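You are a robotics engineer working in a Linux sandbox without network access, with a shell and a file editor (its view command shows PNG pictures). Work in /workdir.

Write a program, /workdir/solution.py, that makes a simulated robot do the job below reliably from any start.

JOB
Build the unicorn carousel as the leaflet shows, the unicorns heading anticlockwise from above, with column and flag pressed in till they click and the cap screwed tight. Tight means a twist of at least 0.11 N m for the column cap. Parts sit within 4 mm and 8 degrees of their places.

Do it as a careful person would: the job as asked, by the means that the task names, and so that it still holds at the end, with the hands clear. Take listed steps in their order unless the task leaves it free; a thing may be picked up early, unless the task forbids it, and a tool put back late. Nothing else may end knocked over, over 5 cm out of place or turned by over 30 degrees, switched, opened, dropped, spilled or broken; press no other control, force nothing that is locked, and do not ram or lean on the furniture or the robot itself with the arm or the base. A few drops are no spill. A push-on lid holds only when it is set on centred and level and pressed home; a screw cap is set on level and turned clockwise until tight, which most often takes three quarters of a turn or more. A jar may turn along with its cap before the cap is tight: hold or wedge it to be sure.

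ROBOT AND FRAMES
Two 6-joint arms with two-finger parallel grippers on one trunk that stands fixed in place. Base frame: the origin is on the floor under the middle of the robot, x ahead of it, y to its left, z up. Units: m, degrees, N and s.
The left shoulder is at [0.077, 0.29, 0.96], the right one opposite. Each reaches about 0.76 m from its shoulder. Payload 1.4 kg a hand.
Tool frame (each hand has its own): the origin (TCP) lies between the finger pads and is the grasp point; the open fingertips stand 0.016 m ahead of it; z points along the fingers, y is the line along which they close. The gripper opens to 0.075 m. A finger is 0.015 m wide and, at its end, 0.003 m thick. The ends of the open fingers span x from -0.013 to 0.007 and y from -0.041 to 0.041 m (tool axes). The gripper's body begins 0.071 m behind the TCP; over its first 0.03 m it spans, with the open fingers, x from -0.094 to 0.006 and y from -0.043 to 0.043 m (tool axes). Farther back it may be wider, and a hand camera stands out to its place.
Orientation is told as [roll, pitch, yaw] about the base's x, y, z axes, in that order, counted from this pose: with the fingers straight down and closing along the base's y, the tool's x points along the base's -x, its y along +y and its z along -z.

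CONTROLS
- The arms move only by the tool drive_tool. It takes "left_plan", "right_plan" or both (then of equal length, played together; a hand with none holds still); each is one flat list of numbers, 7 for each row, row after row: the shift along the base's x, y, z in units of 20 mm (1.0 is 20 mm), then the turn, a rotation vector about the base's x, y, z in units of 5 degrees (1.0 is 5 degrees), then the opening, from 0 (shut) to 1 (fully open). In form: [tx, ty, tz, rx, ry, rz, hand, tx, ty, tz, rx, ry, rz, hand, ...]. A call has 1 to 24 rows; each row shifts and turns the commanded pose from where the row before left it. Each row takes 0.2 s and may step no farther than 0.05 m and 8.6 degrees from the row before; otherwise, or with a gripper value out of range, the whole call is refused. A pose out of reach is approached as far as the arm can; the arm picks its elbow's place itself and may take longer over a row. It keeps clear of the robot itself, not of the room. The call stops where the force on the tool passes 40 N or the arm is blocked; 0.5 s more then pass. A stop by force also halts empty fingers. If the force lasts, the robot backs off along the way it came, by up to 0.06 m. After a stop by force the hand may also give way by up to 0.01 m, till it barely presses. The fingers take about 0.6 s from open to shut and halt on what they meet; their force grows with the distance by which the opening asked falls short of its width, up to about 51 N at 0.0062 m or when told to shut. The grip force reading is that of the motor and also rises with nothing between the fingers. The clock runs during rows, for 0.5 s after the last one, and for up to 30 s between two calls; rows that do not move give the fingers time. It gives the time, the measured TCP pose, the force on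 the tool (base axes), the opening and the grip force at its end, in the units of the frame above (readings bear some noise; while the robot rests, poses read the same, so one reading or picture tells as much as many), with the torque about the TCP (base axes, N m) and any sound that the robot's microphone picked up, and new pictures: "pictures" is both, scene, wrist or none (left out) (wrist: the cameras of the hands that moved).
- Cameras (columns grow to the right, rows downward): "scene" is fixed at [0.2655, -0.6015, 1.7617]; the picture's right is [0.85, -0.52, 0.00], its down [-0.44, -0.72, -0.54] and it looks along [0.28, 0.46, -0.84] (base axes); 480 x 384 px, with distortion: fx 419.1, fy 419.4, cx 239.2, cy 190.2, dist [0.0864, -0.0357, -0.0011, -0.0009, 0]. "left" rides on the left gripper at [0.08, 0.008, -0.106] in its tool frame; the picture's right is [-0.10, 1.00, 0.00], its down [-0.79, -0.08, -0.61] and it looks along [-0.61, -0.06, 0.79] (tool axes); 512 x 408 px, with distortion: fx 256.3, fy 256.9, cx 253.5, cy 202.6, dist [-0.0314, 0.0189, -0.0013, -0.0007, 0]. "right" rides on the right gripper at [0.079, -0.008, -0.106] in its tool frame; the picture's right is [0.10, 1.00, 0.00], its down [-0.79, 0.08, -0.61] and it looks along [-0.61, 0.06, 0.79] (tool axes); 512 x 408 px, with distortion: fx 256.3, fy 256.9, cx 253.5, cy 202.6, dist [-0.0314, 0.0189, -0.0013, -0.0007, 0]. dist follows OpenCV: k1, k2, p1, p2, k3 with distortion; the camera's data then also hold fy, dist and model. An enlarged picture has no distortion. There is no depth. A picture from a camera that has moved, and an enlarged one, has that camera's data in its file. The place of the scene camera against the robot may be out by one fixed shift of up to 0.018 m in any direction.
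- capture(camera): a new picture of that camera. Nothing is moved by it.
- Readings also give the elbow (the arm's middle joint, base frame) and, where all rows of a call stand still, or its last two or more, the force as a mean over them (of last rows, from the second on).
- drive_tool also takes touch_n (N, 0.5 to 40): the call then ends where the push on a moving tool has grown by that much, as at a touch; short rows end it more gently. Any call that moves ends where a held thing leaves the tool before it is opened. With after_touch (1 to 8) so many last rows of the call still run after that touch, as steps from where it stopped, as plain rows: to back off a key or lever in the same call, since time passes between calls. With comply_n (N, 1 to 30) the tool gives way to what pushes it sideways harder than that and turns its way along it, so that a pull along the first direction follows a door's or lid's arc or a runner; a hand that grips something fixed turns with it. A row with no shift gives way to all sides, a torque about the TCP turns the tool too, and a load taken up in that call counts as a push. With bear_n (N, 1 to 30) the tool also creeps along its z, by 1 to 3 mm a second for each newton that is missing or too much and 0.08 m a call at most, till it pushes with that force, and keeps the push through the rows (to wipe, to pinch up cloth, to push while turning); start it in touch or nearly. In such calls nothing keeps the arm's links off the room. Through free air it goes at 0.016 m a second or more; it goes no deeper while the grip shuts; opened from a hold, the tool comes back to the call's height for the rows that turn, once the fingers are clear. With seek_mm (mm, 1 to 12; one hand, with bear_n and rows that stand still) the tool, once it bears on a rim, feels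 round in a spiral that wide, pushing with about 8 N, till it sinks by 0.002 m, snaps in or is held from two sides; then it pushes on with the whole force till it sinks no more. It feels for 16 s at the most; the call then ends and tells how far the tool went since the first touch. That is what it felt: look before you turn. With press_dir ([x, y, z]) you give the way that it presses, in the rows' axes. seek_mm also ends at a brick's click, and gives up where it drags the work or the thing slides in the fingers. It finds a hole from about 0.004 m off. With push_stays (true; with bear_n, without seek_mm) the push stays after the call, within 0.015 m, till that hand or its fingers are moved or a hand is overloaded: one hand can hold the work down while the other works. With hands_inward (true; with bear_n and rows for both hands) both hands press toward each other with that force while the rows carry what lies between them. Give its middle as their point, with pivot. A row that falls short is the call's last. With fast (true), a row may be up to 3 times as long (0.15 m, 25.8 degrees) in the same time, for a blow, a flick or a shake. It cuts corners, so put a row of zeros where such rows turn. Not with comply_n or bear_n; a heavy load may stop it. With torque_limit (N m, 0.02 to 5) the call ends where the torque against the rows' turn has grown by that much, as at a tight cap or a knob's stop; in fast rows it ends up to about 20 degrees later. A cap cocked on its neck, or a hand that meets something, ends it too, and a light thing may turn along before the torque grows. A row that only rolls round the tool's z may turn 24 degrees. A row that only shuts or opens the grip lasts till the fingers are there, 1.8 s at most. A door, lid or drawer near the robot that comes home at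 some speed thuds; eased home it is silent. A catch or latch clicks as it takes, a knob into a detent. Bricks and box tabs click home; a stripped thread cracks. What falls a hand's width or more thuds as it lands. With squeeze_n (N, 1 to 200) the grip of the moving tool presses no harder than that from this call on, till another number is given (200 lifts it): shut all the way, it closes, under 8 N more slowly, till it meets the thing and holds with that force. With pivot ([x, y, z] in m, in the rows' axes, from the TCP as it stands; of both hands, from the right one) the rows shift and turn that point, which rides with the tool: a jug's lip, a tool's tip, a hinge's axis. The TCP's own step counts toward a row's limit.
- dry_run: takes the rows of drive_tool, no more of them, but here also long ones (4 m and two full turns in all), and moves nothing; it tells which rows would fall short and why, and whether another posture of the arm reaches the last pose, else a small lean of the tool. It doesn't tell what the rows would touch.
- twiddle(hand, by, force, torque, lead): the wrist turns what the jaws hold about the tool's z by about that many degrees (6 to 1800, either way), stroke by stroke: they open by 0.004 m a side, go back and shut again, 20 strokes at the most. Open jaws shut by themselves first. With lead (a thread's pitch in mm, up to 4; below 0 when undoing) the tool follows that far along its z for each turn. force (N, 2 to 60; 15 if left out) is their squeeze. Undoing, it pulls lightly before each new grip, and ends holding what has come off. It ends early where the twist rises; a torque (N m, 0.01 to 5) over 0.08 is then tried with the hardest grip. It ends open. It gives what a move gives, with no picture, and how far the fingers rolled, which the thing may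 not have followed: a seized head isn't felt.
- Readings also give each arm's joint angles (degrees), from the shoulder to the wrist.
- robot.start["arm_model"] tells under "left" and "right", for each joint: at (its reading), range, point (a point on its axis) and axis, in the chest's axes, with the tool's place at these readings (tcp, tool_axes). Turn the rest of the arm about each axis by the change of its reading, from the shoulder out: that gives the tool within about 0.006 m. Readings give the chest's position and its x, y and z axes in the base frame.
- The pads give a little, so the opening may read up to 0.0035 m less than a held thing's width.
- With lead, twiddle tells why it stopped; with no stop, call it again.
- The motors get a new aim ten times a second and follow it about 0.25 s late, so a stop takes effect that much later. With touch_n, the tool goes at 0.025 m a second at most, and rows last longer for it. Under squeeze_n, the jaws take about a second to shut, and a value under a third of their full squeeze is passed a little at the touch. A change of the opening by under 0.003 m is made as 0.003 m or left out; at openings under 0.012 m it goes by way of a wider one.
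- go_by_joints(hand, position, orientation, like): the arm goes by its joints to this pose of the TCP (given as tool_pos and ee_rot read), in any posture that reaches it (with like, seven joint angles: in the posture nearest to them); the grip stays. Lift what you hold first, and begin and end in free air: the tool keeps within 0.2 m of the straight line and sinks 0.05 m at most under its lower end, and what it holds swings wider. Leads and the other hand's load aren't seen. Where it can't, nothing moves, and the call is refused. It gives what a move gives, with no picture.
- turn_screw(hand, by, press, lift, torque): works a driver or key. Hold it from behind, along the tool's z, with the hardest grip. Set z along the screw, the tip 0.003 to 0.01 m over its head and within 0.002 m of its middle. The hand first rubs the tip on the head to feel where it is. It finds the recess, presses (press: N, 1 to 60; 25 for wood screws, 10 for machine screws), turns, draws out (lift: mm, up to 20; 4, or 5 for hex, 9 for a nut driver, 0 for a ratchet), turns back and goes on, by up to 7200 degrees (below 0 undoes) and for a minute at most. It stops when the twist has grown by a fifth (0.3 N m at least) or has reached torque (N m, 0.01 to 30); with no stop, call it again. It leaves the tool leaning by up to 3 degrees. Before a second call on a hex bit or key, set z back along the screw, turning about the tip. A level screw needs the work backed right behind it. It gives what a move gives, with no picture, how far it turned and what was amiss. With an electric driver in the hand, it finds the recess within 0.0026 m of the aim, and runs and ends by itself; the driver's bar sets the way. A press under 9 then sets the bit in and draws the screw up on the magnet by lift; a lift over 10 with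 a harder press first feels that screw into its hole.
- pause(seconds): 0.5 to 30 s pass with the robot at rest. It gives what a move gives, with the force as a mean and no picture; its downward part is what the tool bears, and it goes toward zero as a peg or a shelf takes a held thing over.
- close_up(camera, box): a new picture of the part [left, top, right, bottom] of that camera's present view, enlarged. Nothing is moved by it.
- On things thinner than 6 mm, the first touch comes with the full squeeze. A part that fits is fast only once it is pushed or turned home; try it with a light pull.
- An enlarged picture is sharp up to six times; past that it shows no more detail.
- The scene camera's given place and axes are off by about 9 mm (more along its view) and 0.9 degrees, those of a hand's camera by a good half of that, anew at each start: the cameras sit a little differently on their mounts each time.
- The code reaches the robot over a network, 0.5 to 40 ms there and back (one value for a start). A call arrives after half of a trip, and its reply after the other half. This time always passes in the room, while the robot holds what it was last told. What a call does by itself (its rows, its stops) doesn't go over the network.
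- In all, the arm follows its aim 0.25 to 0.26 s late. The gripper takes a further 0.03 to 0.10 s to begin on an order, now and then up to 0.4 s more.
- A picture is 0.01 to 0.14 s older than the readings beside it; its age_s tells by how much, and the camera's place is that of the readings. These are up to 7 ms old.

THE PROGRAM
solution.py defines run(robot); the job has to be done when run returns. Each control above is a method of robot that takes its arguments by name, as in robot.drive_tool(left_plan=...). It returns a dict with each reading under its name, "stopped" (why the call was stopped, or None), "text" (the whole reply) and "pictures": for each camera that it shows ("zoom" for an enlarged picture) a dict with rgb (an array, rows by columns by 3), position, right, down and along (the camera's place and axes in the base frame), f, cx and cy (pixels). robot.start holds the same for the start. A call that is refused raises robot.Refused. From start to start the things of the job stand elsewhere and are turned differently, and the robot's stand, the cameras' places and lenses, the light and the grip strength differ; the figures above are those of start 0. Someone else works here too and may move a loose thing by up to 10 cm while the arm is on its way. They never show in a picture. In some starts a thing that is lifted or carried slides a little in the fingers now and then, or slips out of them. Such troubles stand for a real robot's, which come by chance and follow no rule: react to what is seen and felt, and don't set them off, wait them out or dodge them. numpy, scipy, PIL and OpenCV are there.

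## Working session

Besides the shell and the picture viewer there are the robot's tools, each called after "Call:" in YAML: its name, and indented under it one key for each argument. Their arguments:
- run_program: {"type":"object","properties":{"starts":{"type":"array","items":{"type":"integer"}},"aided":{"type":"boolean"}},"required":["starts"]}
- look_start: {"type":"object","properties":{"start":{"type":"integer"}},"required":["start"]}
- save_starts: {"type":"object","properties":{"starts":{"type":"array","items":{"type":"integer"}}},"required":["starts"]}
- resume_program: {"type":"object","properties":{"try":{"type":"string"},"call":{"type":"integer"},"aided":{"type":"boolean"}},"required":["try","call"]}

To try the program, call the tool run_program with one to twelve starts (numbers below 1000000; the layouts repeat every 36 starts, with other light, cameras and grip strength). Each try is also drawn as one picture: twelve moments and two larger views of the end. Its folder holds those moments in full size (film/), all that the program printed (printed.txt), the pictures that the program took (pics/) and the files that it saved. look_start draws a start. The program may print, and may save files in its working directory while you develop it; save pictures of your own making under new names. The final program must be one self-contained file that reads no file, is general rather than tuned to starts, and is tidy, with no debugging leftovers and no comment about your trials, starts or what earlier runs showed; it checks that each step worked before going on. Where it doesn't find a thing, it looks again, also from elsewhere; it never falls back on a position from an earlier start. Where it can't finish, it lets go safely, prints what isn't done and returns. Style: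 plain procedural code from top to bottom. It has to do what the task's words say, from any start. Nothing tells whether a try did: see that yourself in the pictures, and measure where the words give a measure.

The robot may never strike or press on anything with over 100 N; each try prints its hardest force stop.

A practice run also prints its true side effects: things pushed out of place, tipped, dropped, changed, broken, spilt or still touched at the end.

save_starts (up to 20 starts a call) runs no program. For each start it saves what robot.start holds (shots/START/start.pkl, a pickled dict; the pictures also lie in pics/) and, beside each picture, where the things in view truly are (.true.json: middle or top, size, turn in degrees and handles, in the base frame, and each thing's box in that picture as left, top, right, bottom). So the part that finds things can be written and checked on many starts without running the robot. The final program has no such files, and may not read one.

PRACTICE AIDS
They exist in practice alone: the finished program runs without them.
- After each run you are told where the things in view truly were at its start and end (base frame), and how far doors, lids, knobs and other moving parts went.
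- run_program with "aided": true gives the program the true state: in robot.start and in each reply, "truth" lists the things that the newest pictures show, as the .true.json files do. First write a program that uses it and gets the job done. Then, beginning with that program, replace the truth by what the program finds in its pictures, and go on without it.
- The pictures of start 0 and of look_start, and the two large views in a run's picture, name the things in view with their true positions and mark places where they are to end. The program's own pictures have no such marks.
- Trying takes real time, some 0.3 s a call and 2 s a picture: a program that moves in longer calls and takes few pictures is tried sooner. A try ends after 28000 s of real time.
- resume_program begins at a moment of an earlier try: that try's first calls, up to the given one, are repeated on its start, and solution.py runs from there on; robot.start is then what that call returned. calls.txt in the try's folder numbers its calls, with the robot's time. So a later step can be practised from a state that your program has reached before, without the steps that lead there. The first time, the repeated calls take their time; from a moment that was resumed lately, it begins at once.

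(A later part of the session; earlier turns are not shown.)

```bash
cd /workdir && cat dev/u1.py && ls runs/071_start38/looks | tr '\n' ' ' | cut -c1-1500; R=0.07 ./py u1.py 1 071_start38:702,709,715,722
```

```text
import sys,os
from lib import *
from lib import _DBG
import lib
_DBG['draw']=0;_DBG['looks']=0;lib.say=print
ims=[]
for a in sys.argv[2:]:
    r,ns=a.split(':')
    for n in ns.split(','):
        P,arm,thing,spread,span=load_look(f'/workdir/runs/{r}/looks/{int(n):04d}.pkl')
        for p in P: p['loads']=[thing]
        thing['squash']=squash_in(arm) if arm['held'] else np.eye(4);study(P,thing,spread,span);study(P,thing,spread,span)
        for p in P:
            c=pixels(p,mouth_of(thing));s=p['f']/norm(mouth_of(thing)-p['pose'][:3,3])*float(os.environ.get("R",".045"));z=250/s
            H,W=p['rgb'].shape[:2]
            for draw in (0,1):
                im=overlay(p,[thing]+riders(things_of('deck')[0],'pole') if draw else [],z)
                cx,cy=(W-c[0])*z,(H-c[1])*z
                im=cv2.getRectSubPix(im,(480,440),(float(cx),float(cy-40)))
                cv2.putText(im,f'{r[4:]} {n}',(4,16),0,.5,(255,255,0),1)
                ims.append(im)
grid(ims,4,float(sys.argv[1]))
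0097.pkl 0103.pkl 0109.pkl 0114.pkl 0119.pkl 0124.pkl 0130.pkl 0137.pkl 0142.pkl 0147.pkl 0151.pkl 0154.pkl 0163.pkl 0168.pkl 0171.pkl 0175.pkl 0178.pkl 0181.pkl 0184.pkl 0188.pkl 0193.pkl 0203.pkl 0211.pkl 0214.pkl 0217.pkl 0220.pkl 0223.pkl 0227.pkl 0231.pkl 0245.pkl 0249.pkl 0260.pkl 0266.pkl 0269.pkl 0272.pkl 0276.pkl 0280.pkl 0284.pkl 0288.pkl 0298.pkl 0305.pkl 0308.pkl 0311.pkl 0314.pkl 0318.pkl 0323.pkl 0332.pkl 0336.pkl 0340.pkl 0343.pkl 0346.pkl 0350.pkl 0355.pkl 0365.pkl 0373.pkl 0376.pkl 0379.pkl 0383.pkl 0389.pkl 0399.pkl 0404.pkl 0411.pkl 0414.pkl 0417.pkl 0421.pkl 0425.pkl 0435.pkl 0440.pkl 0443.pkl 0446.pkl 0450.pkl 0454.pkl 0463.pkl 0471.pkl 0474.pkl 0477.pkl 0481.pkl 0485.pkl 0489.pkl 0493.pkl 0504.pkl 0509.pkl 0512.pkl 0515.pkl 0518.pkl 0521.pkl 0525.pkl 0531.pkl 0540.pkl 0546.pkl 0551.pkl 0554.pkl 0557.pkl 0561.pkl 0565.pkl 0573.pkl 0576.pkl 0584.pkl 0587.pkl 0590.pkl 0593.pkl 0597.pkl 0601.pkl 0610.pkl 0613.pkl 0620.pkl 0623.pkl 0626.pkl 0629.pkl 0633.pkl 0648.pkl 0657.pkl 0660.pkl 0664.pkl 0667.pkl 0670.pkl 0673.pkl 0677.pkl 0695.pkl 0702.pkl 0705.pkl 0709.pkl 0715.pkl 0722.pkl 0729.pkl 0737.pkl 0740.pkl 0743.pkl 0746.pkl 0751.pkl 0756.pkl 0762.pkl 0769.pkl 0772.pkl 0775.pkl 0778.pkl 0782.pkl 0786.pkl 0794.pkl 0799.pkl 0813.pkl 0837.pkl 0850.pkl 0900.pkl 0907.pkl 0912.pkl 0924.pkl 0972.pkl 0982.pkl 1027.pkl 1031.pkl 1036.pkl 1046.pkl 1057.pkl 1107.pkl 1119.pkl 1161.pkl 1171.pkl 1184.pkl 1189.pkl 1227.pkl 1231.pkl 1241.pkl 1255.pkl 1297.pkl 1302.pkl 1306.p
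  axle 0.74 0.81 [145 272] base [0.6 0.7 2.1][-0.02  0.02  0.  ] cam [ 0.6 -0.8 -0.3][ 0.45 -0.04 -0.17] deck [0.18 0.07]
look white unicorn [0.69 0.82] [90 76] [ 0.9 -1.4  1.7][0.61 1.47 0.03]
  poles 0.80[ 0. -0.] 0.72[ 0.1 -0. ] 0.84[-0.2  0.4] 0.86[ 0.4 -1.1]
  axle 0.72 0.81 [144 274] base [0.6 0.7 2. ][-0.02  0.02  0.  ] cam [ 0.3 -0.5 -1.2][ 0.25 -0.   -0.1 ] deck [0.22 0.17]
look white unicorn [0.68 0.85] [92 75] [ 0.3 -0.1 -1. ][-0.07 -0.12 -0.01]
  poles 0.86[ 0.  -0.1] 0.68[-0.3 -0.6] 0.82[-0.1  0.3] 0.85[ 0.2 -1.2]
  axle 0.76 0.79 [181 277] base [-0.6 -0.2  1.7][ 0.02 -0.02  0.  ] cam [ 0.6 -1.1 -0.2][ 0.33 -0.09 -0.24] deck [-0.02  0.33]
  spin found -2 [271. 263. 245. 111.]
look white unicorn [0.66 0.8 ] [92 55] [ 0.1 -0.   0.4][-0.16 -0.17  0.09]
  poles 0.82[-0.1 -0.1] 0.72[-0.3 -0.5] 0.80[0.  0.2] 0.87[ 0.2 -1. ]
  axle 0.78 0.80 [182 274] base [-0.1 -0.1  1.7][ 0.02  0.01 -0.  ] cam [-0.2 -0.4 -0.4][ 0.22 -0.04 -0.05] deck [-0.06  0.41]
look white unicorn [0.63 0.8 ] [92 54] [ 0.  -0.  -0.1][ 0.02  0.01 -0.  ]
  poles 0.82[-0.  -0.2] 0.72[-0.2 -0.5] 0.80[0.  0.2] 0.87[ 0.2 -1. ]
  axle 0.68 0.80 [184 278] base [0.3 0.2 2.2][-0.    0.02 -0.  ] cam [ 0.8 -0.9  0.6][ 0.28 -0.1  -0.16] deck [-0.1   0.17]
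  spin found 2 [274. 271. 248. 119.]
look white unicorn [0.55 0.45] [84 29] [ 1.9 -0.2  0.6][-0.73  0.78  0.21]
  poles 0.82[-0.1 -0.6] 0.72[-0.2 -0.3] 0.83[-0.1  0.1] 0.84[ 0.2 -0.9]
  axle 0.69 0.80 [183 277] base [-0.1  0.2  2.4][-0.  0.  0.] cam [ 0.5 -0.1 -0.4][ 0.14  0.03 -0.05] deck [-0.06  0.18]
look white unicorn [0.55 0.5 ] [74 26] [ 0.4 -0.3  0.6][ 0.56  1.06 -0.08]
  poles 0.82[-0.1 -0.8] 0.71[-0.4 -0.5] 0.84[-0.1  0.1] 0.85[ 0.3 -1. ]
  axle 0.73 0.82 [184 278] base [-0.2  0.2  2.1][-0.   -0.01  0.  ] cam [ 0.9 -0.1  0.2][ 0.31 -0.1  -0.1 ] deck [0.01 0.18]
  spin found -2 [265. 258. 241. 104.]
look white unicorn [0.58 0.35] [74 31] [ 2.2 -0.   0.8][-0.24  0.52  1.05]
  poles 0.78[ 0.1 -1.3] 0.74[-0.4 -0.6] 0.83[-0.1  0.2] 0.85[ 0.1 -0.9]
  axle 0.73 0.80 [184 277] base [-0.1  0.   2.1][0.01 0.   0.  ] cam [ 0.3 -0.2 -0.7][ 0.18 -0.01 -0.07] deck [0.01 0.3 ]
  spin found -2 [271. 263. 240. 105.]
look white unicorn [0.57 0.43] [74 30] [ 0.7 -0.2 -0.1][0.12 0.28 0.39]
  poles 0.80[ 0.2 -1.4] 0.71[-0.3 -0.6] 0.83[-0.1  0.2] 0.85[ 0.1 -0.9]
```

View /tmp/a.png

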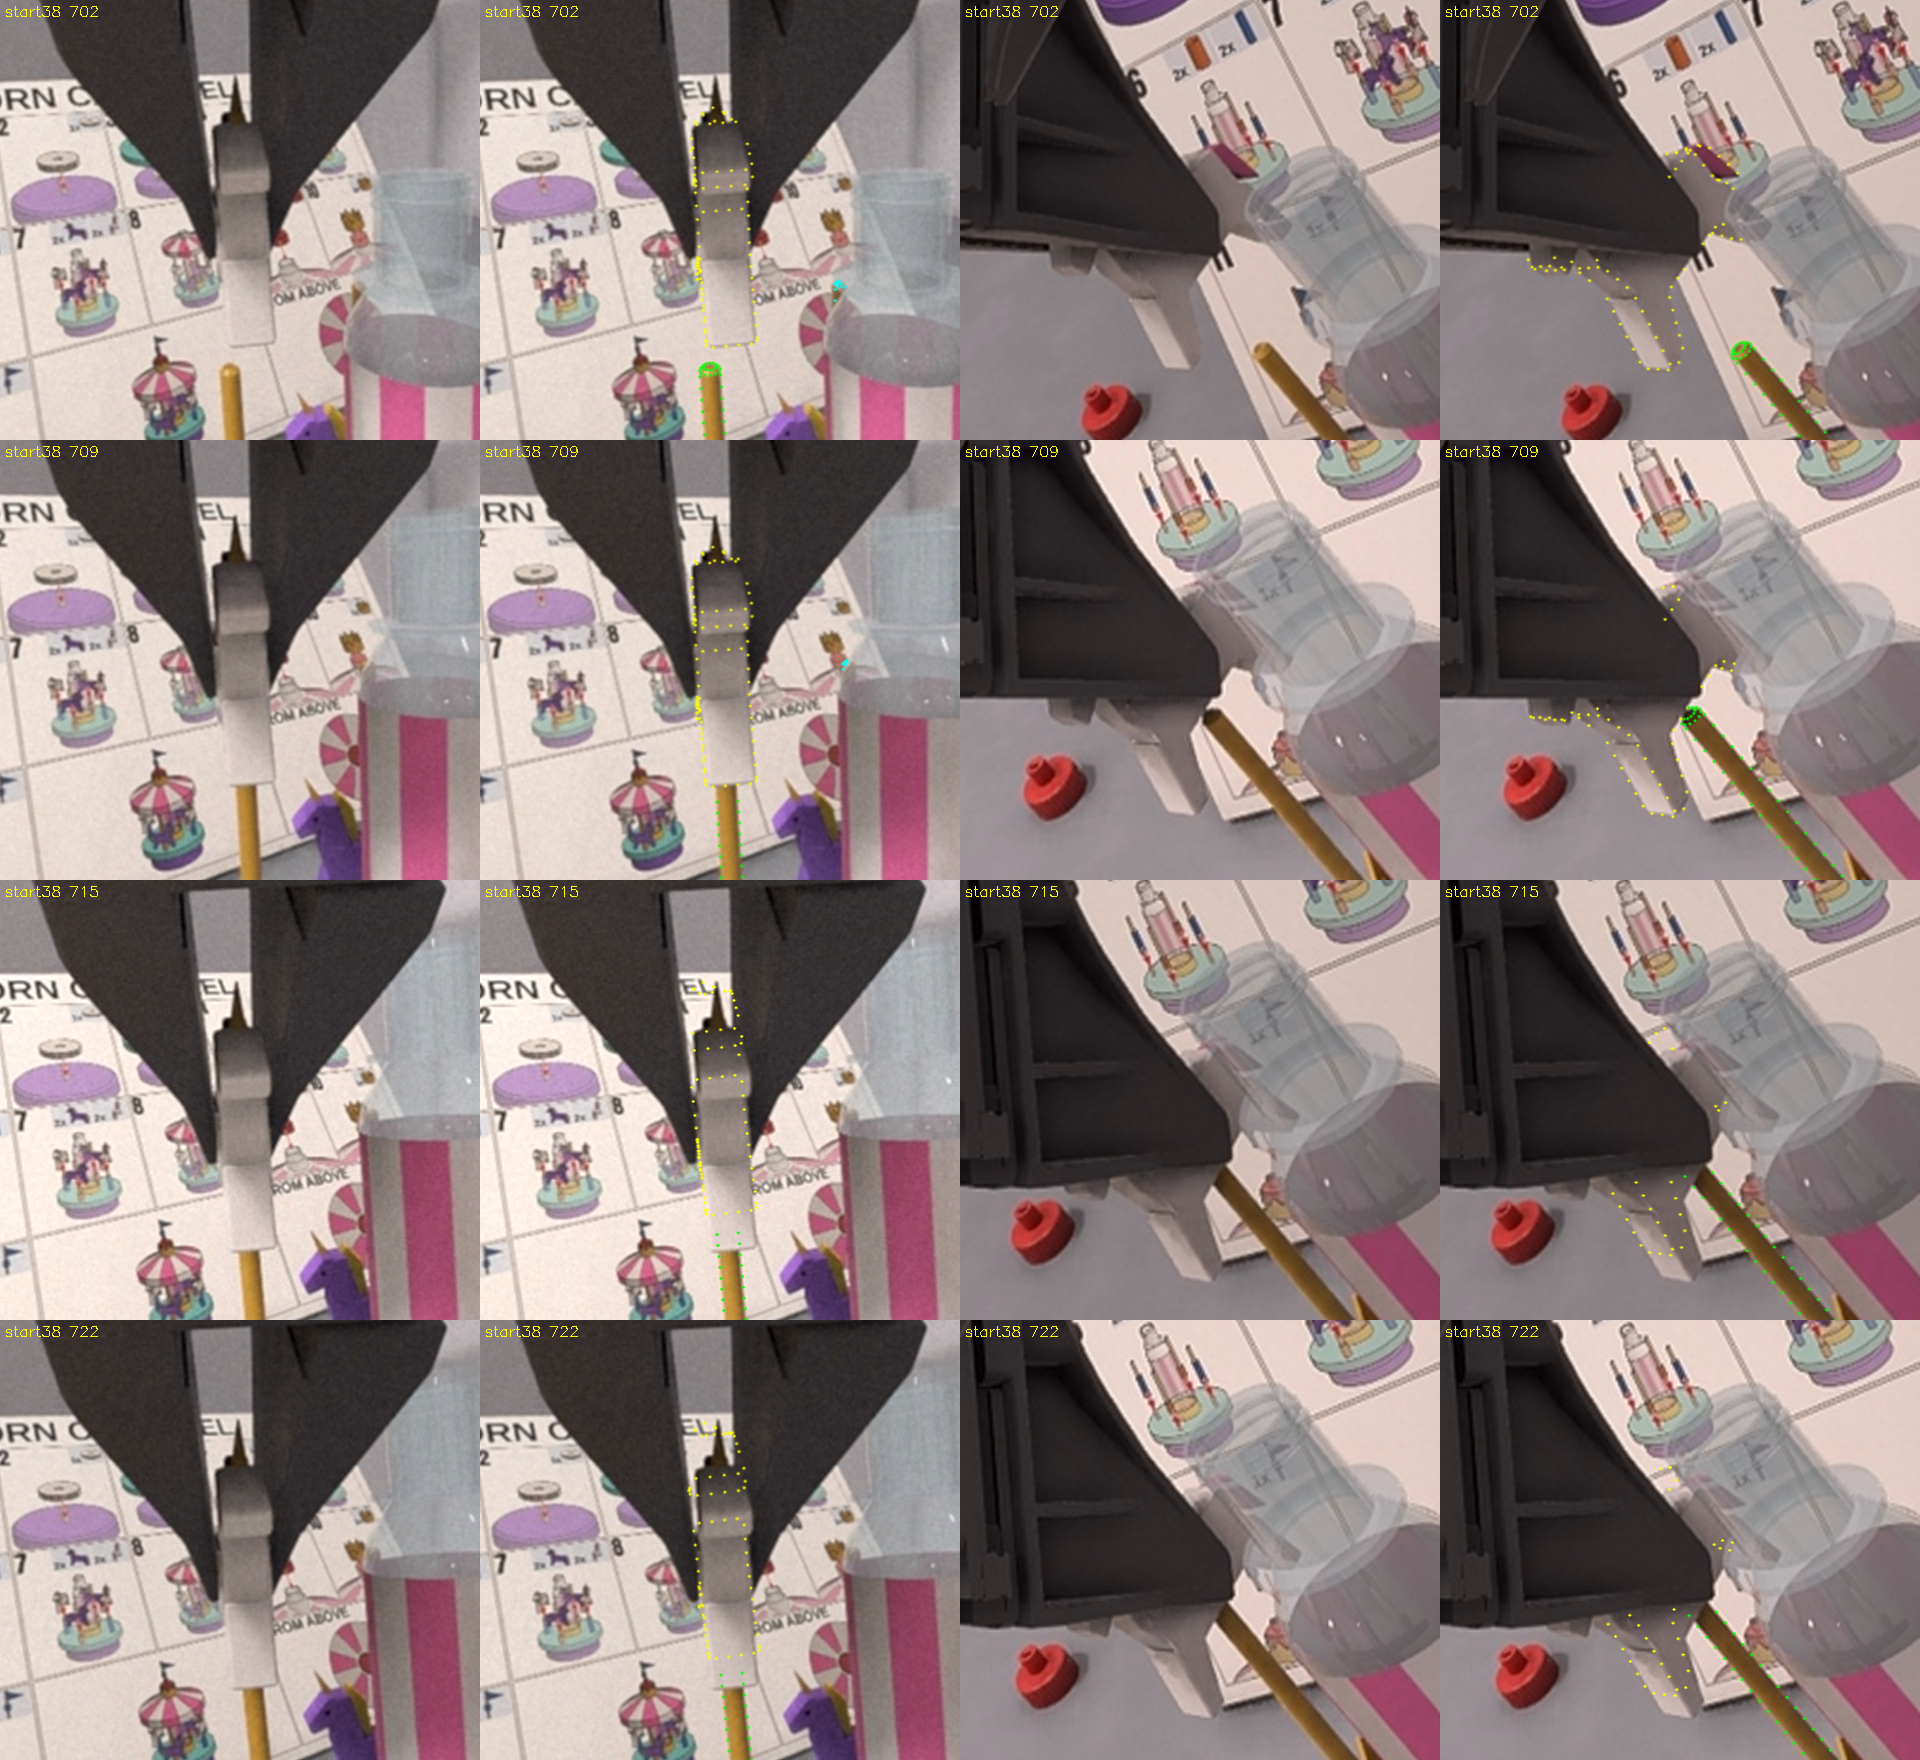

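```bash
cd /workdir && ./lg 071_start51 'axle|poles|spin found|settled' 170 706 830; echo; ./lg 071_start46 'axle|poles|spin found|settled' 170 615 690
```

```text
[706|1587] look purple unicorn [0.81 0.65] [150  51] [-2.5 -0.4 -0.9][-0.72  0.1   1.66]
[706|1587] ON share 0.73 colours 0.67 of 0.66 [-2.5 -0.4 -0.9][-0.72  0.1   1.66]
[706|1587] saved w14
[706|1587] choose purple unicorn 4.4 -68.0
[706|1587] PUT purple unicorn real 1287
[715|1622] stroke left -70.78 26.0 [1.  0.4 0.7][ 0.41 -0.27  0.1 ]
[717|1627] plan purple unicorn left 2.3
[721|1636] gap -0.3
[721|1636] take purple unicorn left share 0.79 colours 0.85 [2.4 1.2 1.4][-1.03  0.4  -0.11]
[725|1647]   width 11.6 2.2 [-0.3  1.2 -0.2][ 0.02 -0.1  -0.11]
[729|1664] watch seen 0.92 0.97 across 0.90 [ 139.2 -253.1  191.2]
[729|1664] left [-23.65   6.85 105.23  68.75   2.53 -84.76]
[731|1664] look purple unicorn [0.62 0.59] [151 144] [ 0.4  2.4 -1.9][ 0.24 -0.03 -0.83]
[734|1668] look purple unicorn [0.65 0.56] [151 144] [ 0.2 -0.1 -0.1][-0.04 -0.2  -0.03]
[734|1668] aim 0 [ 18.   -9.3 -10.5][-0.29 -0.1  -0.25]
[741|1681] look purple unicorn [0.69 0.53] [154 113] [ 0.6  0.2 -0.2][ 0.1  -0.99  0.14]
[741|1681] aim 1 [-0.1 -0.1  0.1][-0.3   0.86 -2.36]
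[742|1686] plunge -4.2 [ 0.09  1.3   0.04 -0.02  0.   -0.19] [-2.9   0.6   0.5   0.02 -0.03 -0.05]
[744|1686] look purple unicorn [0.85 0.55] [149 101] [0.3 0.7 0.8][ 1.23 -0.38 -0.37]
[744|1686] engage [ 2.05  5.45 -1.37] aimed [0.1 0.1] landed [ 5.6 -1.7]
[747|1690] look purple unicorn [0.77 0.5 ] [151 115] [-0.7  0.   0.3][-0.03  1.11 -0.19]
[750|1696] look purple unicorn [0.66 0.55] [159 143] [ 0.6 -0.8  0.4][-0.73 -1.24  0.61]
[750|1696] aim 0 [ 19.   -7.9 -10.9][ 0.33  0.28 -0.74]
[754|1702] look purple unicorn [0.79 0.52] [155 110] [ 0.2  0.3 -0.1][ 0.44 -0.17 -0.12]
[754|1702] aim 1 [-0.6 -0.7 -0.7][-0.2   0.13 -1.4 ]
[755|1706] plunge -2.6 [ 0.    1.15  0.01 -0.02  0.    0.  ] [-2.1   0.5   2.    0.03  0.01 -0.03]
[757|1706] look purple unicorn [0.76 0.63] [148 100] [-0.7  0.5 -0.2][ 0.63  1.09 -0.46]
[757|1706] engage [ 1.34  3.33 -0.93] aimed [-1.3  1.2] landed [ 3.4 -1.2]
[760|1711] look purple unicorn [0.78 0.54] [152 112] [ 0.2  0.1 -0.2][-0.02 -0.21  0.22]
[763|1717] look purple unicorn [0.69 0.57] [159 144] [ 0.3 -0.8  0.6][-1.05 -0.57  0.37]
[763|1717] aim 0 [ 18.1  -8.4 -11.7][ 0.56 -0.27 -0.47]
[768|1727] look purple unicorn [0.77 0.54] [156 111] [0.3 0.3 0.2][ 0.46 -0.37 -0.06]
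[768|1727] aim 1 [-0.7  0.8  0.1][-0.66  0.23  0.21]
[771|1730] look purple unicorn [0.74 0.63] [156 115] [ 0.  -0.1  0.1][ 0.15 -0.16 -0.04]
[771|1730] aim 2 [ 0.2  0.3 -0.3][-0.8   0.47  1.64]
[772|1734] plunge -1.6 [ 0.    0.86  0.   -0.01  0.    0.02] [-1.8   0.7   1.9   0.01 -0.04  0.04]
[774|1734] look purple unicorn [0.76 0.63] [155 106] [-0.   0.1 -0.1][0.09 0.02 0.09]
[774|1734] engage [ 2.59  2.2  -0.95] aimed [-1.8  0. ] landed [ 2.4 -2.5]
[777|1739] look purple unicorn [0.75 0.56] [156 117] [ 0.  0. -0.][ 0.03  0.04 -0.11]
[780|1743] look purple unicorn [0.71 0.59] [153 144] [-0.1 -0.7  0.2][-1.1  -0.03  0.18]
[780|1743] aim 0 [ 20.1  -9.7 -12.2][ 0.98 -0.42 -0.64]
[784|1751] look purple unicorn [0.78 0.55] [156 106] [ 0.   0.6 -0.1][ 0.78  0.16 -0.14]
[784|1751] aim 1 [ 0.2 -0.2  0.6][-0.85 -0.5   1.71]
[785|1755] plunge -1.7 [ 0.    0.68  0.   -0.01 -0.03  0.27] [-0.9   0.9   2.    0.07  0.05  0.02]
[787|1755] look purple unicorn [0.75 0.58] [154 106] [-0.  -0.1  0. ][-0.15  0.08  0.07]
[787|1755] engage [ 0.   -1.44 -0.72] aimed [-2.1  0.6] landed [-1.4 -0.1]
[788|1760] plunge -4.6 [ 0.    0.75  0.02 -0.01 -0.    0.02] [-1.9   0.5   1.5  -0.01  0.04  0.07]
[790|1760] look purple unicorn [0.53 0.38] [156 112] [-0.4 -0.  -0.6][ 2.9  -0.95 -0.91]
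[790|1760] in hand 0.45 -> 0.68 [2.3 4.3 3.9][ 6.23 -3.45 -0.11]
[790|1760] engage [-1.58 -3.62 -2.06] aimed [-2.1  0.6] landed [-3.6  1.4]
[793|1765] look purple unicorn [0.85 0.61] [164 108] [ 0.8 -0.2  0.9][ 0.59 -1.48  0.29]
[796|1770] look purple unicorn [0.74 0.54] [164 137] [-0.1 -0.2 -0. ][-0.36  0.26  0.03]
[796|1770] aim 0 [ 19.9 -11.  -11.3][ 0.17 -0.6  -0.22]
[802|1781] look purple unicorn [0.79 0.62] [163 106] [0.  0.2 0.4][ 0.26 -0.01 -0.12]
[802|1781] aim 1 [-0.5  0.8  0.9][-0.21  0.14  2.36]
[808|1792] look purple unicorn [0.74 0.61] [163 108] [ 0. -0. -0.][ 0.13 -0.02 -0.04]
[808|1792] aim 2 [-0.8  0.1  0.8][-0.26  0.32  2.85]
[813|1803] look purple unicorn [0.84 0.54] [164 106] [ 0. -0.  0.][ 0.03 -0.21  0.01]
[813|1803] aim 3 [ 0.2 -0.2  0.5][-0.64 -0.3   0.89]
[814|1807] plunge -1.8 [ 0.    0.78  0.   -0.06 -0.   -0.4 ] [-1.1   0.7   0.6   0.01  0.05 -0.04]
[816|1807] look purple unicorn [0.81 0.61] [162 105] [ 0.1  0.1 -0.2][ 0.01  0.   -0.02]
[816|1807] engage [ 0.27 -0.28 -2.09] aimed [-0.  -0.1] landed [-0.2 -0.3]
[817|1811] plunge -4.3 [ 0.    0.45  0.   -0.06  0.   -0.06] [-2.8  -0.2   1.3   0.06  0.02 -0.05]
[819|1811] look purple unicorn [0.83 0.62] [162 107] [ 0.1 -0.  -0. ][-0.01 -0.15  0.11]
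[819|1811] engage [ 0.64  0.11 -3.87] aimed [-0.  -0.1] landed [ 0.2 -0.7]
[820|1817] lower 0.0 15.9 [-6.  -8.9 15.9][-3.27  0.86  0.32] [ 2.4  -1.2   6.9   0.14  0.11  0.07]
[822|1817] look purple unicorn [0.75 0.55] [162 110] [ 0.1 -0.2  0.1][-0.1  -0.11 -0.02]
[822|1817] thread [11.18  7.92 19.67]
[826|1825] look purple unicorn [0.38 0.4 ] [171  80] [-0.7 -3.6 -3.3][-1.2   0.65 -2.03]
[826|1825] ON share 0.37 colours 0.63 of 0.51 [-0.7 -3.6 -3.3][-1.2   0.65 -2.03]
[826|1825] look purple unicorn [0.38 0.37] [168  79] [ 0.9 -3.3 -3.3][-0.9  -1.67 -2.22]
[826|1825] ON share 0.36 colours 0.66 of 0.51 [ 0.9 -3.3 -3.3][-0.9  -1.67 -2.22]
[826|1825] look purple unicorn [0.28 0.15] [306 124] [ 4.9 -0.4  1.4][ 0.1  -0.67 -0.34]
[826|1825] ON share 0.24 colours 0.23 of 0.51 [ -2.3  -7.2 109. ][ 0.1  -0.67 -0.34]
[826|1825] TIPPED share 0.36 colours 0.05 [ 0.31 -1.   -6.35] 2.29
[826|1825] MISHAP the purple unicorn is not in its place

[615|1312] plunge -3.5 [ 0.    0.63  0.05  0.06 -0.    0.  ] [-1.5  -1.1   1.1   0.05 -0.05  0.01]
[617|1312] look short straw [0.78 0.7 ] [32 10] [ 0.  -0.1 -0.1][-0.31  0.58  0.01]
[617|1312] engage [-0.06  0.16 -4.18] aimed [0.2 0.3] landed [-0.   0.2]
[618|1316] lower 0.0 -3.0 [-1.4 -1.7 -3. ][-0.49  0.64 -0.3 ] [5.4  2.8  0.4  0.02 0.12 0.01]
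[620|1316] look short straw [0.71 0.5 ] [34 10] [ 0.2  0.1 -0. ][-0.26  0.29 -0.01]
[620|1316] thread [-1.9  -0.97 -3.32]
[623|1321] look short straw [0.76 0.8 ] [34 10] [0.1 0.1 0.2][-0.15  0.23 -0.  ]
[623|1321] thread [ 0.02  0.29 -2.  ]
[624|1324] EVENT right ['heard: thud']
[627|1326] look short straw [0.69 0.78] [32 37] [-0.3  0.1 -0.6][-0.87  0.41 -0.08]
[627|1326] ON share 0.65 colours 0.91 of 0.89 [-0.3  0.1 -0.6][-0.87  0.41 -0.08]
[627|1326] saved w11
[627|1326] saved s07
[627|1326] choose purple unicorn 3.3 0.0
[627|1326] PUT purple unicorn real 1052
[627|1326] plan purple unicorn left 3.2
[631|1350] gap -0.1
[631|1350] take purple unicorn left share 0.83 colours 0.85 [0.3 0.4 0.8][-0.52  0.27 -0.14]
[633|1358]   squashed 10.5
[635|1361]   width 11.8 2.4 [-0.9  0.4 -0.8][ 0.12  0.13 -0.2 ]
[638|1373] watch seen 0.92 1.00 across 0.89 [ -55.2 -302.7  133.1]
[638|1373] left [-28.86  37.8   61.65  73.84  -7.29 -46.61]
[640|1373] look purple unicorn [0.72 0.66] [148 122] [-0.8 -1.2 -8.8][-0.26 -0.26 -0.55]
[643|1378] look purple unicorn [0.66 0.7 ] [143 137] [ 0.2 -0.1 -0.2][-0.35 -0.39  0.37]
[643|1378] aim 0 [  8.4 -17.9  -6.3][-0.12 -0.95  0.13]
[648|1386] look purple unicorn [0.72 0.66] [143 124] [ 0.1  0.1 -0.1][ 0.18  0.03 -0.17]
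[648|1386] aim 1 [ -1.3 -11.1  -1. ][-0.27 -0.39 -0.36]
[653|1394] look purple unicorn [0.7  0.68] [143 111] [-0.   0.2 -0.1][ 0.4   0.2  -0.11]
[653|1394] aim 2 [-0.1  1.   1.3][-1.   -1.05  1.47]
[660|1408] look purple unicorn [0.73 0.68] [142 112] [-0.1  0.1  0.1][-0.22 -0.06 -0.01]
[660|1408] aim 3 [-0.6  0.8 -1.5][-1.09 -0.8  -0.34]
[661|1412] plunge -0.8 [ 0.    0.71 -0.05 -0.   -0.03  0.  ] [-0.7  -0.1   1.2   0.    0.05 -0.07]
[663|1412] look purple unicorn [0.7  0.68] [142 111] [ 0.  -0.1 -0. ][-0.12  0.   -0.24]
[663|1412] engage [-0.31  1.36 -0.82] aimed [ 0.7 -0.4] landed [ 1.2 -0.7]
[664|1416] plunge -1.6 [ 0.    0.16 -0.07  0.07 -0.    0.  ] [-1.7   1.3   0.8   0.    0.08  0.  ]
[666|1416] look purple unicorn [0.7  0.66] [142 111] [-0.1  0.   0. ][0.02 0.02 0.04]
[666|1416] engage [ 0.19  1.85 -1.5 ] aimed [ 0.7 -0.4] landed [ 1.3 -1.4]
[667|1421] lower 0.0 -4.8 [ 1.4  0.5 -4.7][0.19 0.73 0.11] [ 7.   -5.3   1.8   0.08  0.05  0.07]
[669|1421] look purple unicorn [0.73 0.62] [137 106] [0.  0.  0.1][-0.16 -0.16  0.28]
[669|1421] engage [ -3.48  -1.59 -11.58]
[670|1426] lower 0.0 2.4 [ 3.7 -0.3  2.8][-0.36 -0.35  0.08] [ 2.6  -2.3   2.1   0.01  0.08  0.01]
[672|1426] look purple unicorn [0.78 0.66] [135  95] [ 0.2 -0.1 -0.2][ 0.51 -0.07  0.07]
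[672|1426] thread [-3.79  5.05  3.83]
[676|1432] look purple unicorn [0.67 0.69] [135  97] [-0.2 -0.   0.2][-0.37  0.11 -0.3 ]
[676|1432] thread [0.14 2.78 0.96]
[680|1441] look purple unicorn [0.67 0.68] [135  98] [ 0.1 -0.   0.1][ 0.06 -0.25  0.2 ]
[680|1441] thread [2.18 3.02 2.82]
[686|1453]   colours 0.67 0.26 0.22
[686|1453] look purple unicorn [0.34 0.31] [114  58] [1.5 0.4 0.8][ 2.57 -1.9  -1.48]
[686|1453] ON share 0.31 colours 0.35 of 0.32 [1.5 0.4 0.8][ 2.57 -1.9  -1.48]
[686|1453]   colours 0.67 0.28 0.25
[686|1453] look purple unicorn [0.4 0.4] [99 65] [-0.3 -1.4  3.4][ 1.35 -1.64 -0.18]
[686|1453] ON share 0.38 colours 0.50 of 0.32 [-0.5 -0.9  9.4][ 1.35 -1.64 -0.18]
[686|1453]   colours 0.67 0.26 0.25
[686|1453] look purple unicorn [0.25 0.35] [173  55] [ 1.6  0.  -2.3][0.08 2.11 0.59]
[686|1453] ON share 0.26 colours 0.08 of 0.32 [ -9.7   2.1 105.1][0.08 2.11 0.59]
[686|1453] TIPPED share 0.32 colours 0.14 [-3.27  1.18 -6.55] 28.89
[686|1453] MISHAP the purple unicorn is not in its place
```

```bash
cd /workdir && R=0.07 ./py u1.py 1 071_start51:813,816,819,822 > /dev/null; cp /tmp/a.png /tmp/b.png;  R=0.07 ./py u1.py 1 071_start46:660,669,672,680 > /dev/null; ./lg 071_start51 'zzz' 170 808 826
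```

```text
[808|1792]   axle 0.74 0.78 [370 389] base [-0.8 -0.2  0.1][ 0.02 -0.05  0.  ] cam [ 0.5 -0.2 -1.9][ 0.2  -0.03 -0.07] deck [0.31 0.1 ]
[808|1792] look purple unicorn [0.74 0.61] [163 108] [ 0. -0. -0.][ 0.13 -0.02 -0.04]
[808|1792]   poles 0.81[-4.   2.5] 0.91[-0.4  0.5] 0.75[-0.1 -0.1] 0.80[-0.1 -0.4]
[808|1792] aim 2 [-0.8  0.1  0.8][-0.26  0.32  2.85]
[811|1803]   settled [0.4 0.1 0.4][-0.7  -0.7   0.87]
[813|1803]   axle 0.69 0.78 [375 387] base [-0.4  0.1  0.1][ 0.01 -0.02  0.  ] cam [ 0.4 -0.2 -2.2][ 0.22  0.04 -0.05] deck [0.25 0.17]
[813|1803] look purple unicorn [0.84 0.54] [164 106] [ 0. -0.  0.][ 0.03 -0.21  0.01]
[813|1803]   poles 0.81[-3.8  2.6] 0.88[-0.4  0.5] 0.75[-0.1 -0.1] 0.84[-0.1 -0.4]
[813|1803] aim 3 [ 0.2 -0.2  0.5][-0.64 -0.3   0.89]
[814|1807] plunge -1.8 [ 0.    0.78  0.   -0.06 -0.   -0.4 ] [-1.1   0.7   0.6   0.01  0.05 -0.04]
[816|1807]   axle 0.68 0.79 [368 390] base [ 0.4 -0.   0.1][ 0.01  0.01 -0.  ] cam [ 0.5 -0.2 -2. ][ 0.21  0.01 -0.06] deck [0.18 0.07]
[816|1807] look purple unicorn [0.81 0.61] [162 105] [ 0.1  0.1 -0.2][ 0.01  0.   -0.02]
[816|1807]   poles 0.77[-4.1  2.5] 0.88[-0.3  0.4] 0.77[-0.2 -0.2] 0.80[-0.1 -0.4]
[816|1807] engage [ 0.27 -0.28 -2.09] aimed [-0.  -0.1] landed [-0.2 -0.3]
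[817|1811] plunge -4.3 [ 0.    0.45  0.   -0.06  0.   -0.06] [-2.8  -0.2   1.3   0.06  0.02 -0.05]
[819|1811]   axle 0.65 0.79 [360 386] base [ 0.3 -0.1  0.2][ 0.   -0.01  0.  ] cam [ 0.5 -0.2 -2.2][ 0.23 -0.04 -0.06] deck [ 0.49 -0.28]
[819|1811] look purple unicorn [0.83 0.62] [162 107] [ 0.1 -0.  -0. ][-0.01 -0.15  0.11]
[819|1811]   poles 0.77[-4.   2.3] 0.88[-0.5  0.4] 0.77[-0.2 -0.2] 0.80[-0.1 -0.5]
[819|1811] engage [ 0.64  0.11 -3.87] aimed [-0.  -0.1] landed [ 0.2 -0.7]
[820|1817] lower 0.0 15.9 [-6.  -8.9 15.9][-3.27  0.86  0.32] [ 2.4  -1.2   6.9   0.14  0.11  0.07]
[822|1817]   axle 0.43 0.52 [357 389] base [1.3 1.9 1.5][-0.14 -0.11 -0.  ] cam [ 2.1  1.1 -1.5][ 0.03 -0.05 -0.38] deck [ 2.77 -2.8 ]
[822|1817]   axle 0.41 0.34 [388 379] base [ 0.8  2.  -2.3][-0.11  0.04 -0.  ] cam [ 0.7  0.1 -0.7][-0.05 -0.72 -0.11] deck [-0.18 -0.56]
[822|1817]   axle 0.62 0.53 [326 394] base [1.7 1.7 0.4][-0.13 -0.18 -0.  ] cam [2.9 1.  0.3][-0.19  0.04 -0.52] deck [ 2.51 -4.13]
[822|1817]   axle 0.55 0.32 [357 402] base [ 1.2  1.2 -2. ][-0.21 -0.03 -0.  ] cam [-0.   0.5 -2.6][ 0.12 -0.84  0.05] deck [ 0.11 -3.8 ]
[822|1817]   axle 0.50 0.56 [343 393] base [1.8 2.  0.2][-0.08 -0.2  -0.  ] cam [ 1.8  0.6 -1.3][ 0.01 -0.25 -0.3 ] deck [ 3.23 -3.4 ]
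[822|1817]   spin found 4 [221. 219. 215.  60.]
[822|1817] look purple unicorn [0.75 0.55] [162 110] [ 0.1 -0.2  0.1][-0.1  -0.11 -0.02]
[822|1817]   poles 0.81[-2.6  3.8] 0.77[-3.2  0.2] 0.78[0.2 4. ] 0.87[ 0.3 -2.5]
[822|1817] thread [11.18  7.92 19.67]
[826|1825]   axle 0.67 0.77 [444 424] base [-3.  -0.7  0.6][ 0.04 -0.15  0.  ] cam [-0.1  0.  -1.6][0.26 0.14 0.02] deck [0.38 0.16]
[826|1825] look purple unicorn [0.38 0.4 ] [171  80] [-0.7 -3.6 -3.3][-1.2   0.65 -2.03]
[826|1825]   poles 0.86[ 2.6 -0.9] 0.90[0.6 0.5] 0.79[-0.  -0.4] 0.81[-0.  -0.1]
[826|1825] ON share 0.37 colours 0.63 of 0.51 [-0.7 -3.6 -3.3][-1.2   0.65 -2.03]
[826|1825]   axle 0.72 0.80 [445 416] base [-0.5 -0.1  0.8][ 0.01 -0.   -0.  ] cam [ 0.5 -0.7 -1.2][ 0.16  0.14 -0.03] deck [-0.3   0.25]
[826|1825] look purple unicorn [0.38 0.37] [168  79] [ 0.9 -3.3 -3.3][-0.9  -1.67 -2.22]
[826|1825]   poles 0.86[ 2.7 -0.8] 0.90[0.6 0.7] 0.80[ 0.  -0.3] 0.82[-0.  -0.2]
[826|1825] ON share 0.36 colours 0.66 of 0.51 [ 0.9 -3.3 -3.3][-0.9  -1.67 -2.22]
[826|1825]   axle 0.72 0.79 [428 423] base [-0.1  0.   0.8][ 0.    0.01 -0.  ] cam [ 0.3 -0.6 -1. ][ 0.16  0.09 -0.01] deck [-0.33  0.23]
[826|1825] look purple unicorn [0.28 0.15] [306 124] [ 4.9 -0.4  1.4][ 0.1  -0.67 -0.34]
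[826|1825]   poles 0.85[ 2.4 -0.7] 0.90[0.6 0.7] 0.81[ 0.1 -0.2] 0.82[-0.  -0.2]
[826|1825] ON share 0.24 colours 0.23 of 0.51 [ -2.3  -7.2 109. ][ 0.1  -0.67 -0.34]
[826|1825] TIPPED share 0.36 colours 0.05 [ 0.31 -1.   -6.35] 2.29
[826|1825] MISHAP the purple unicorn is not in its place
```

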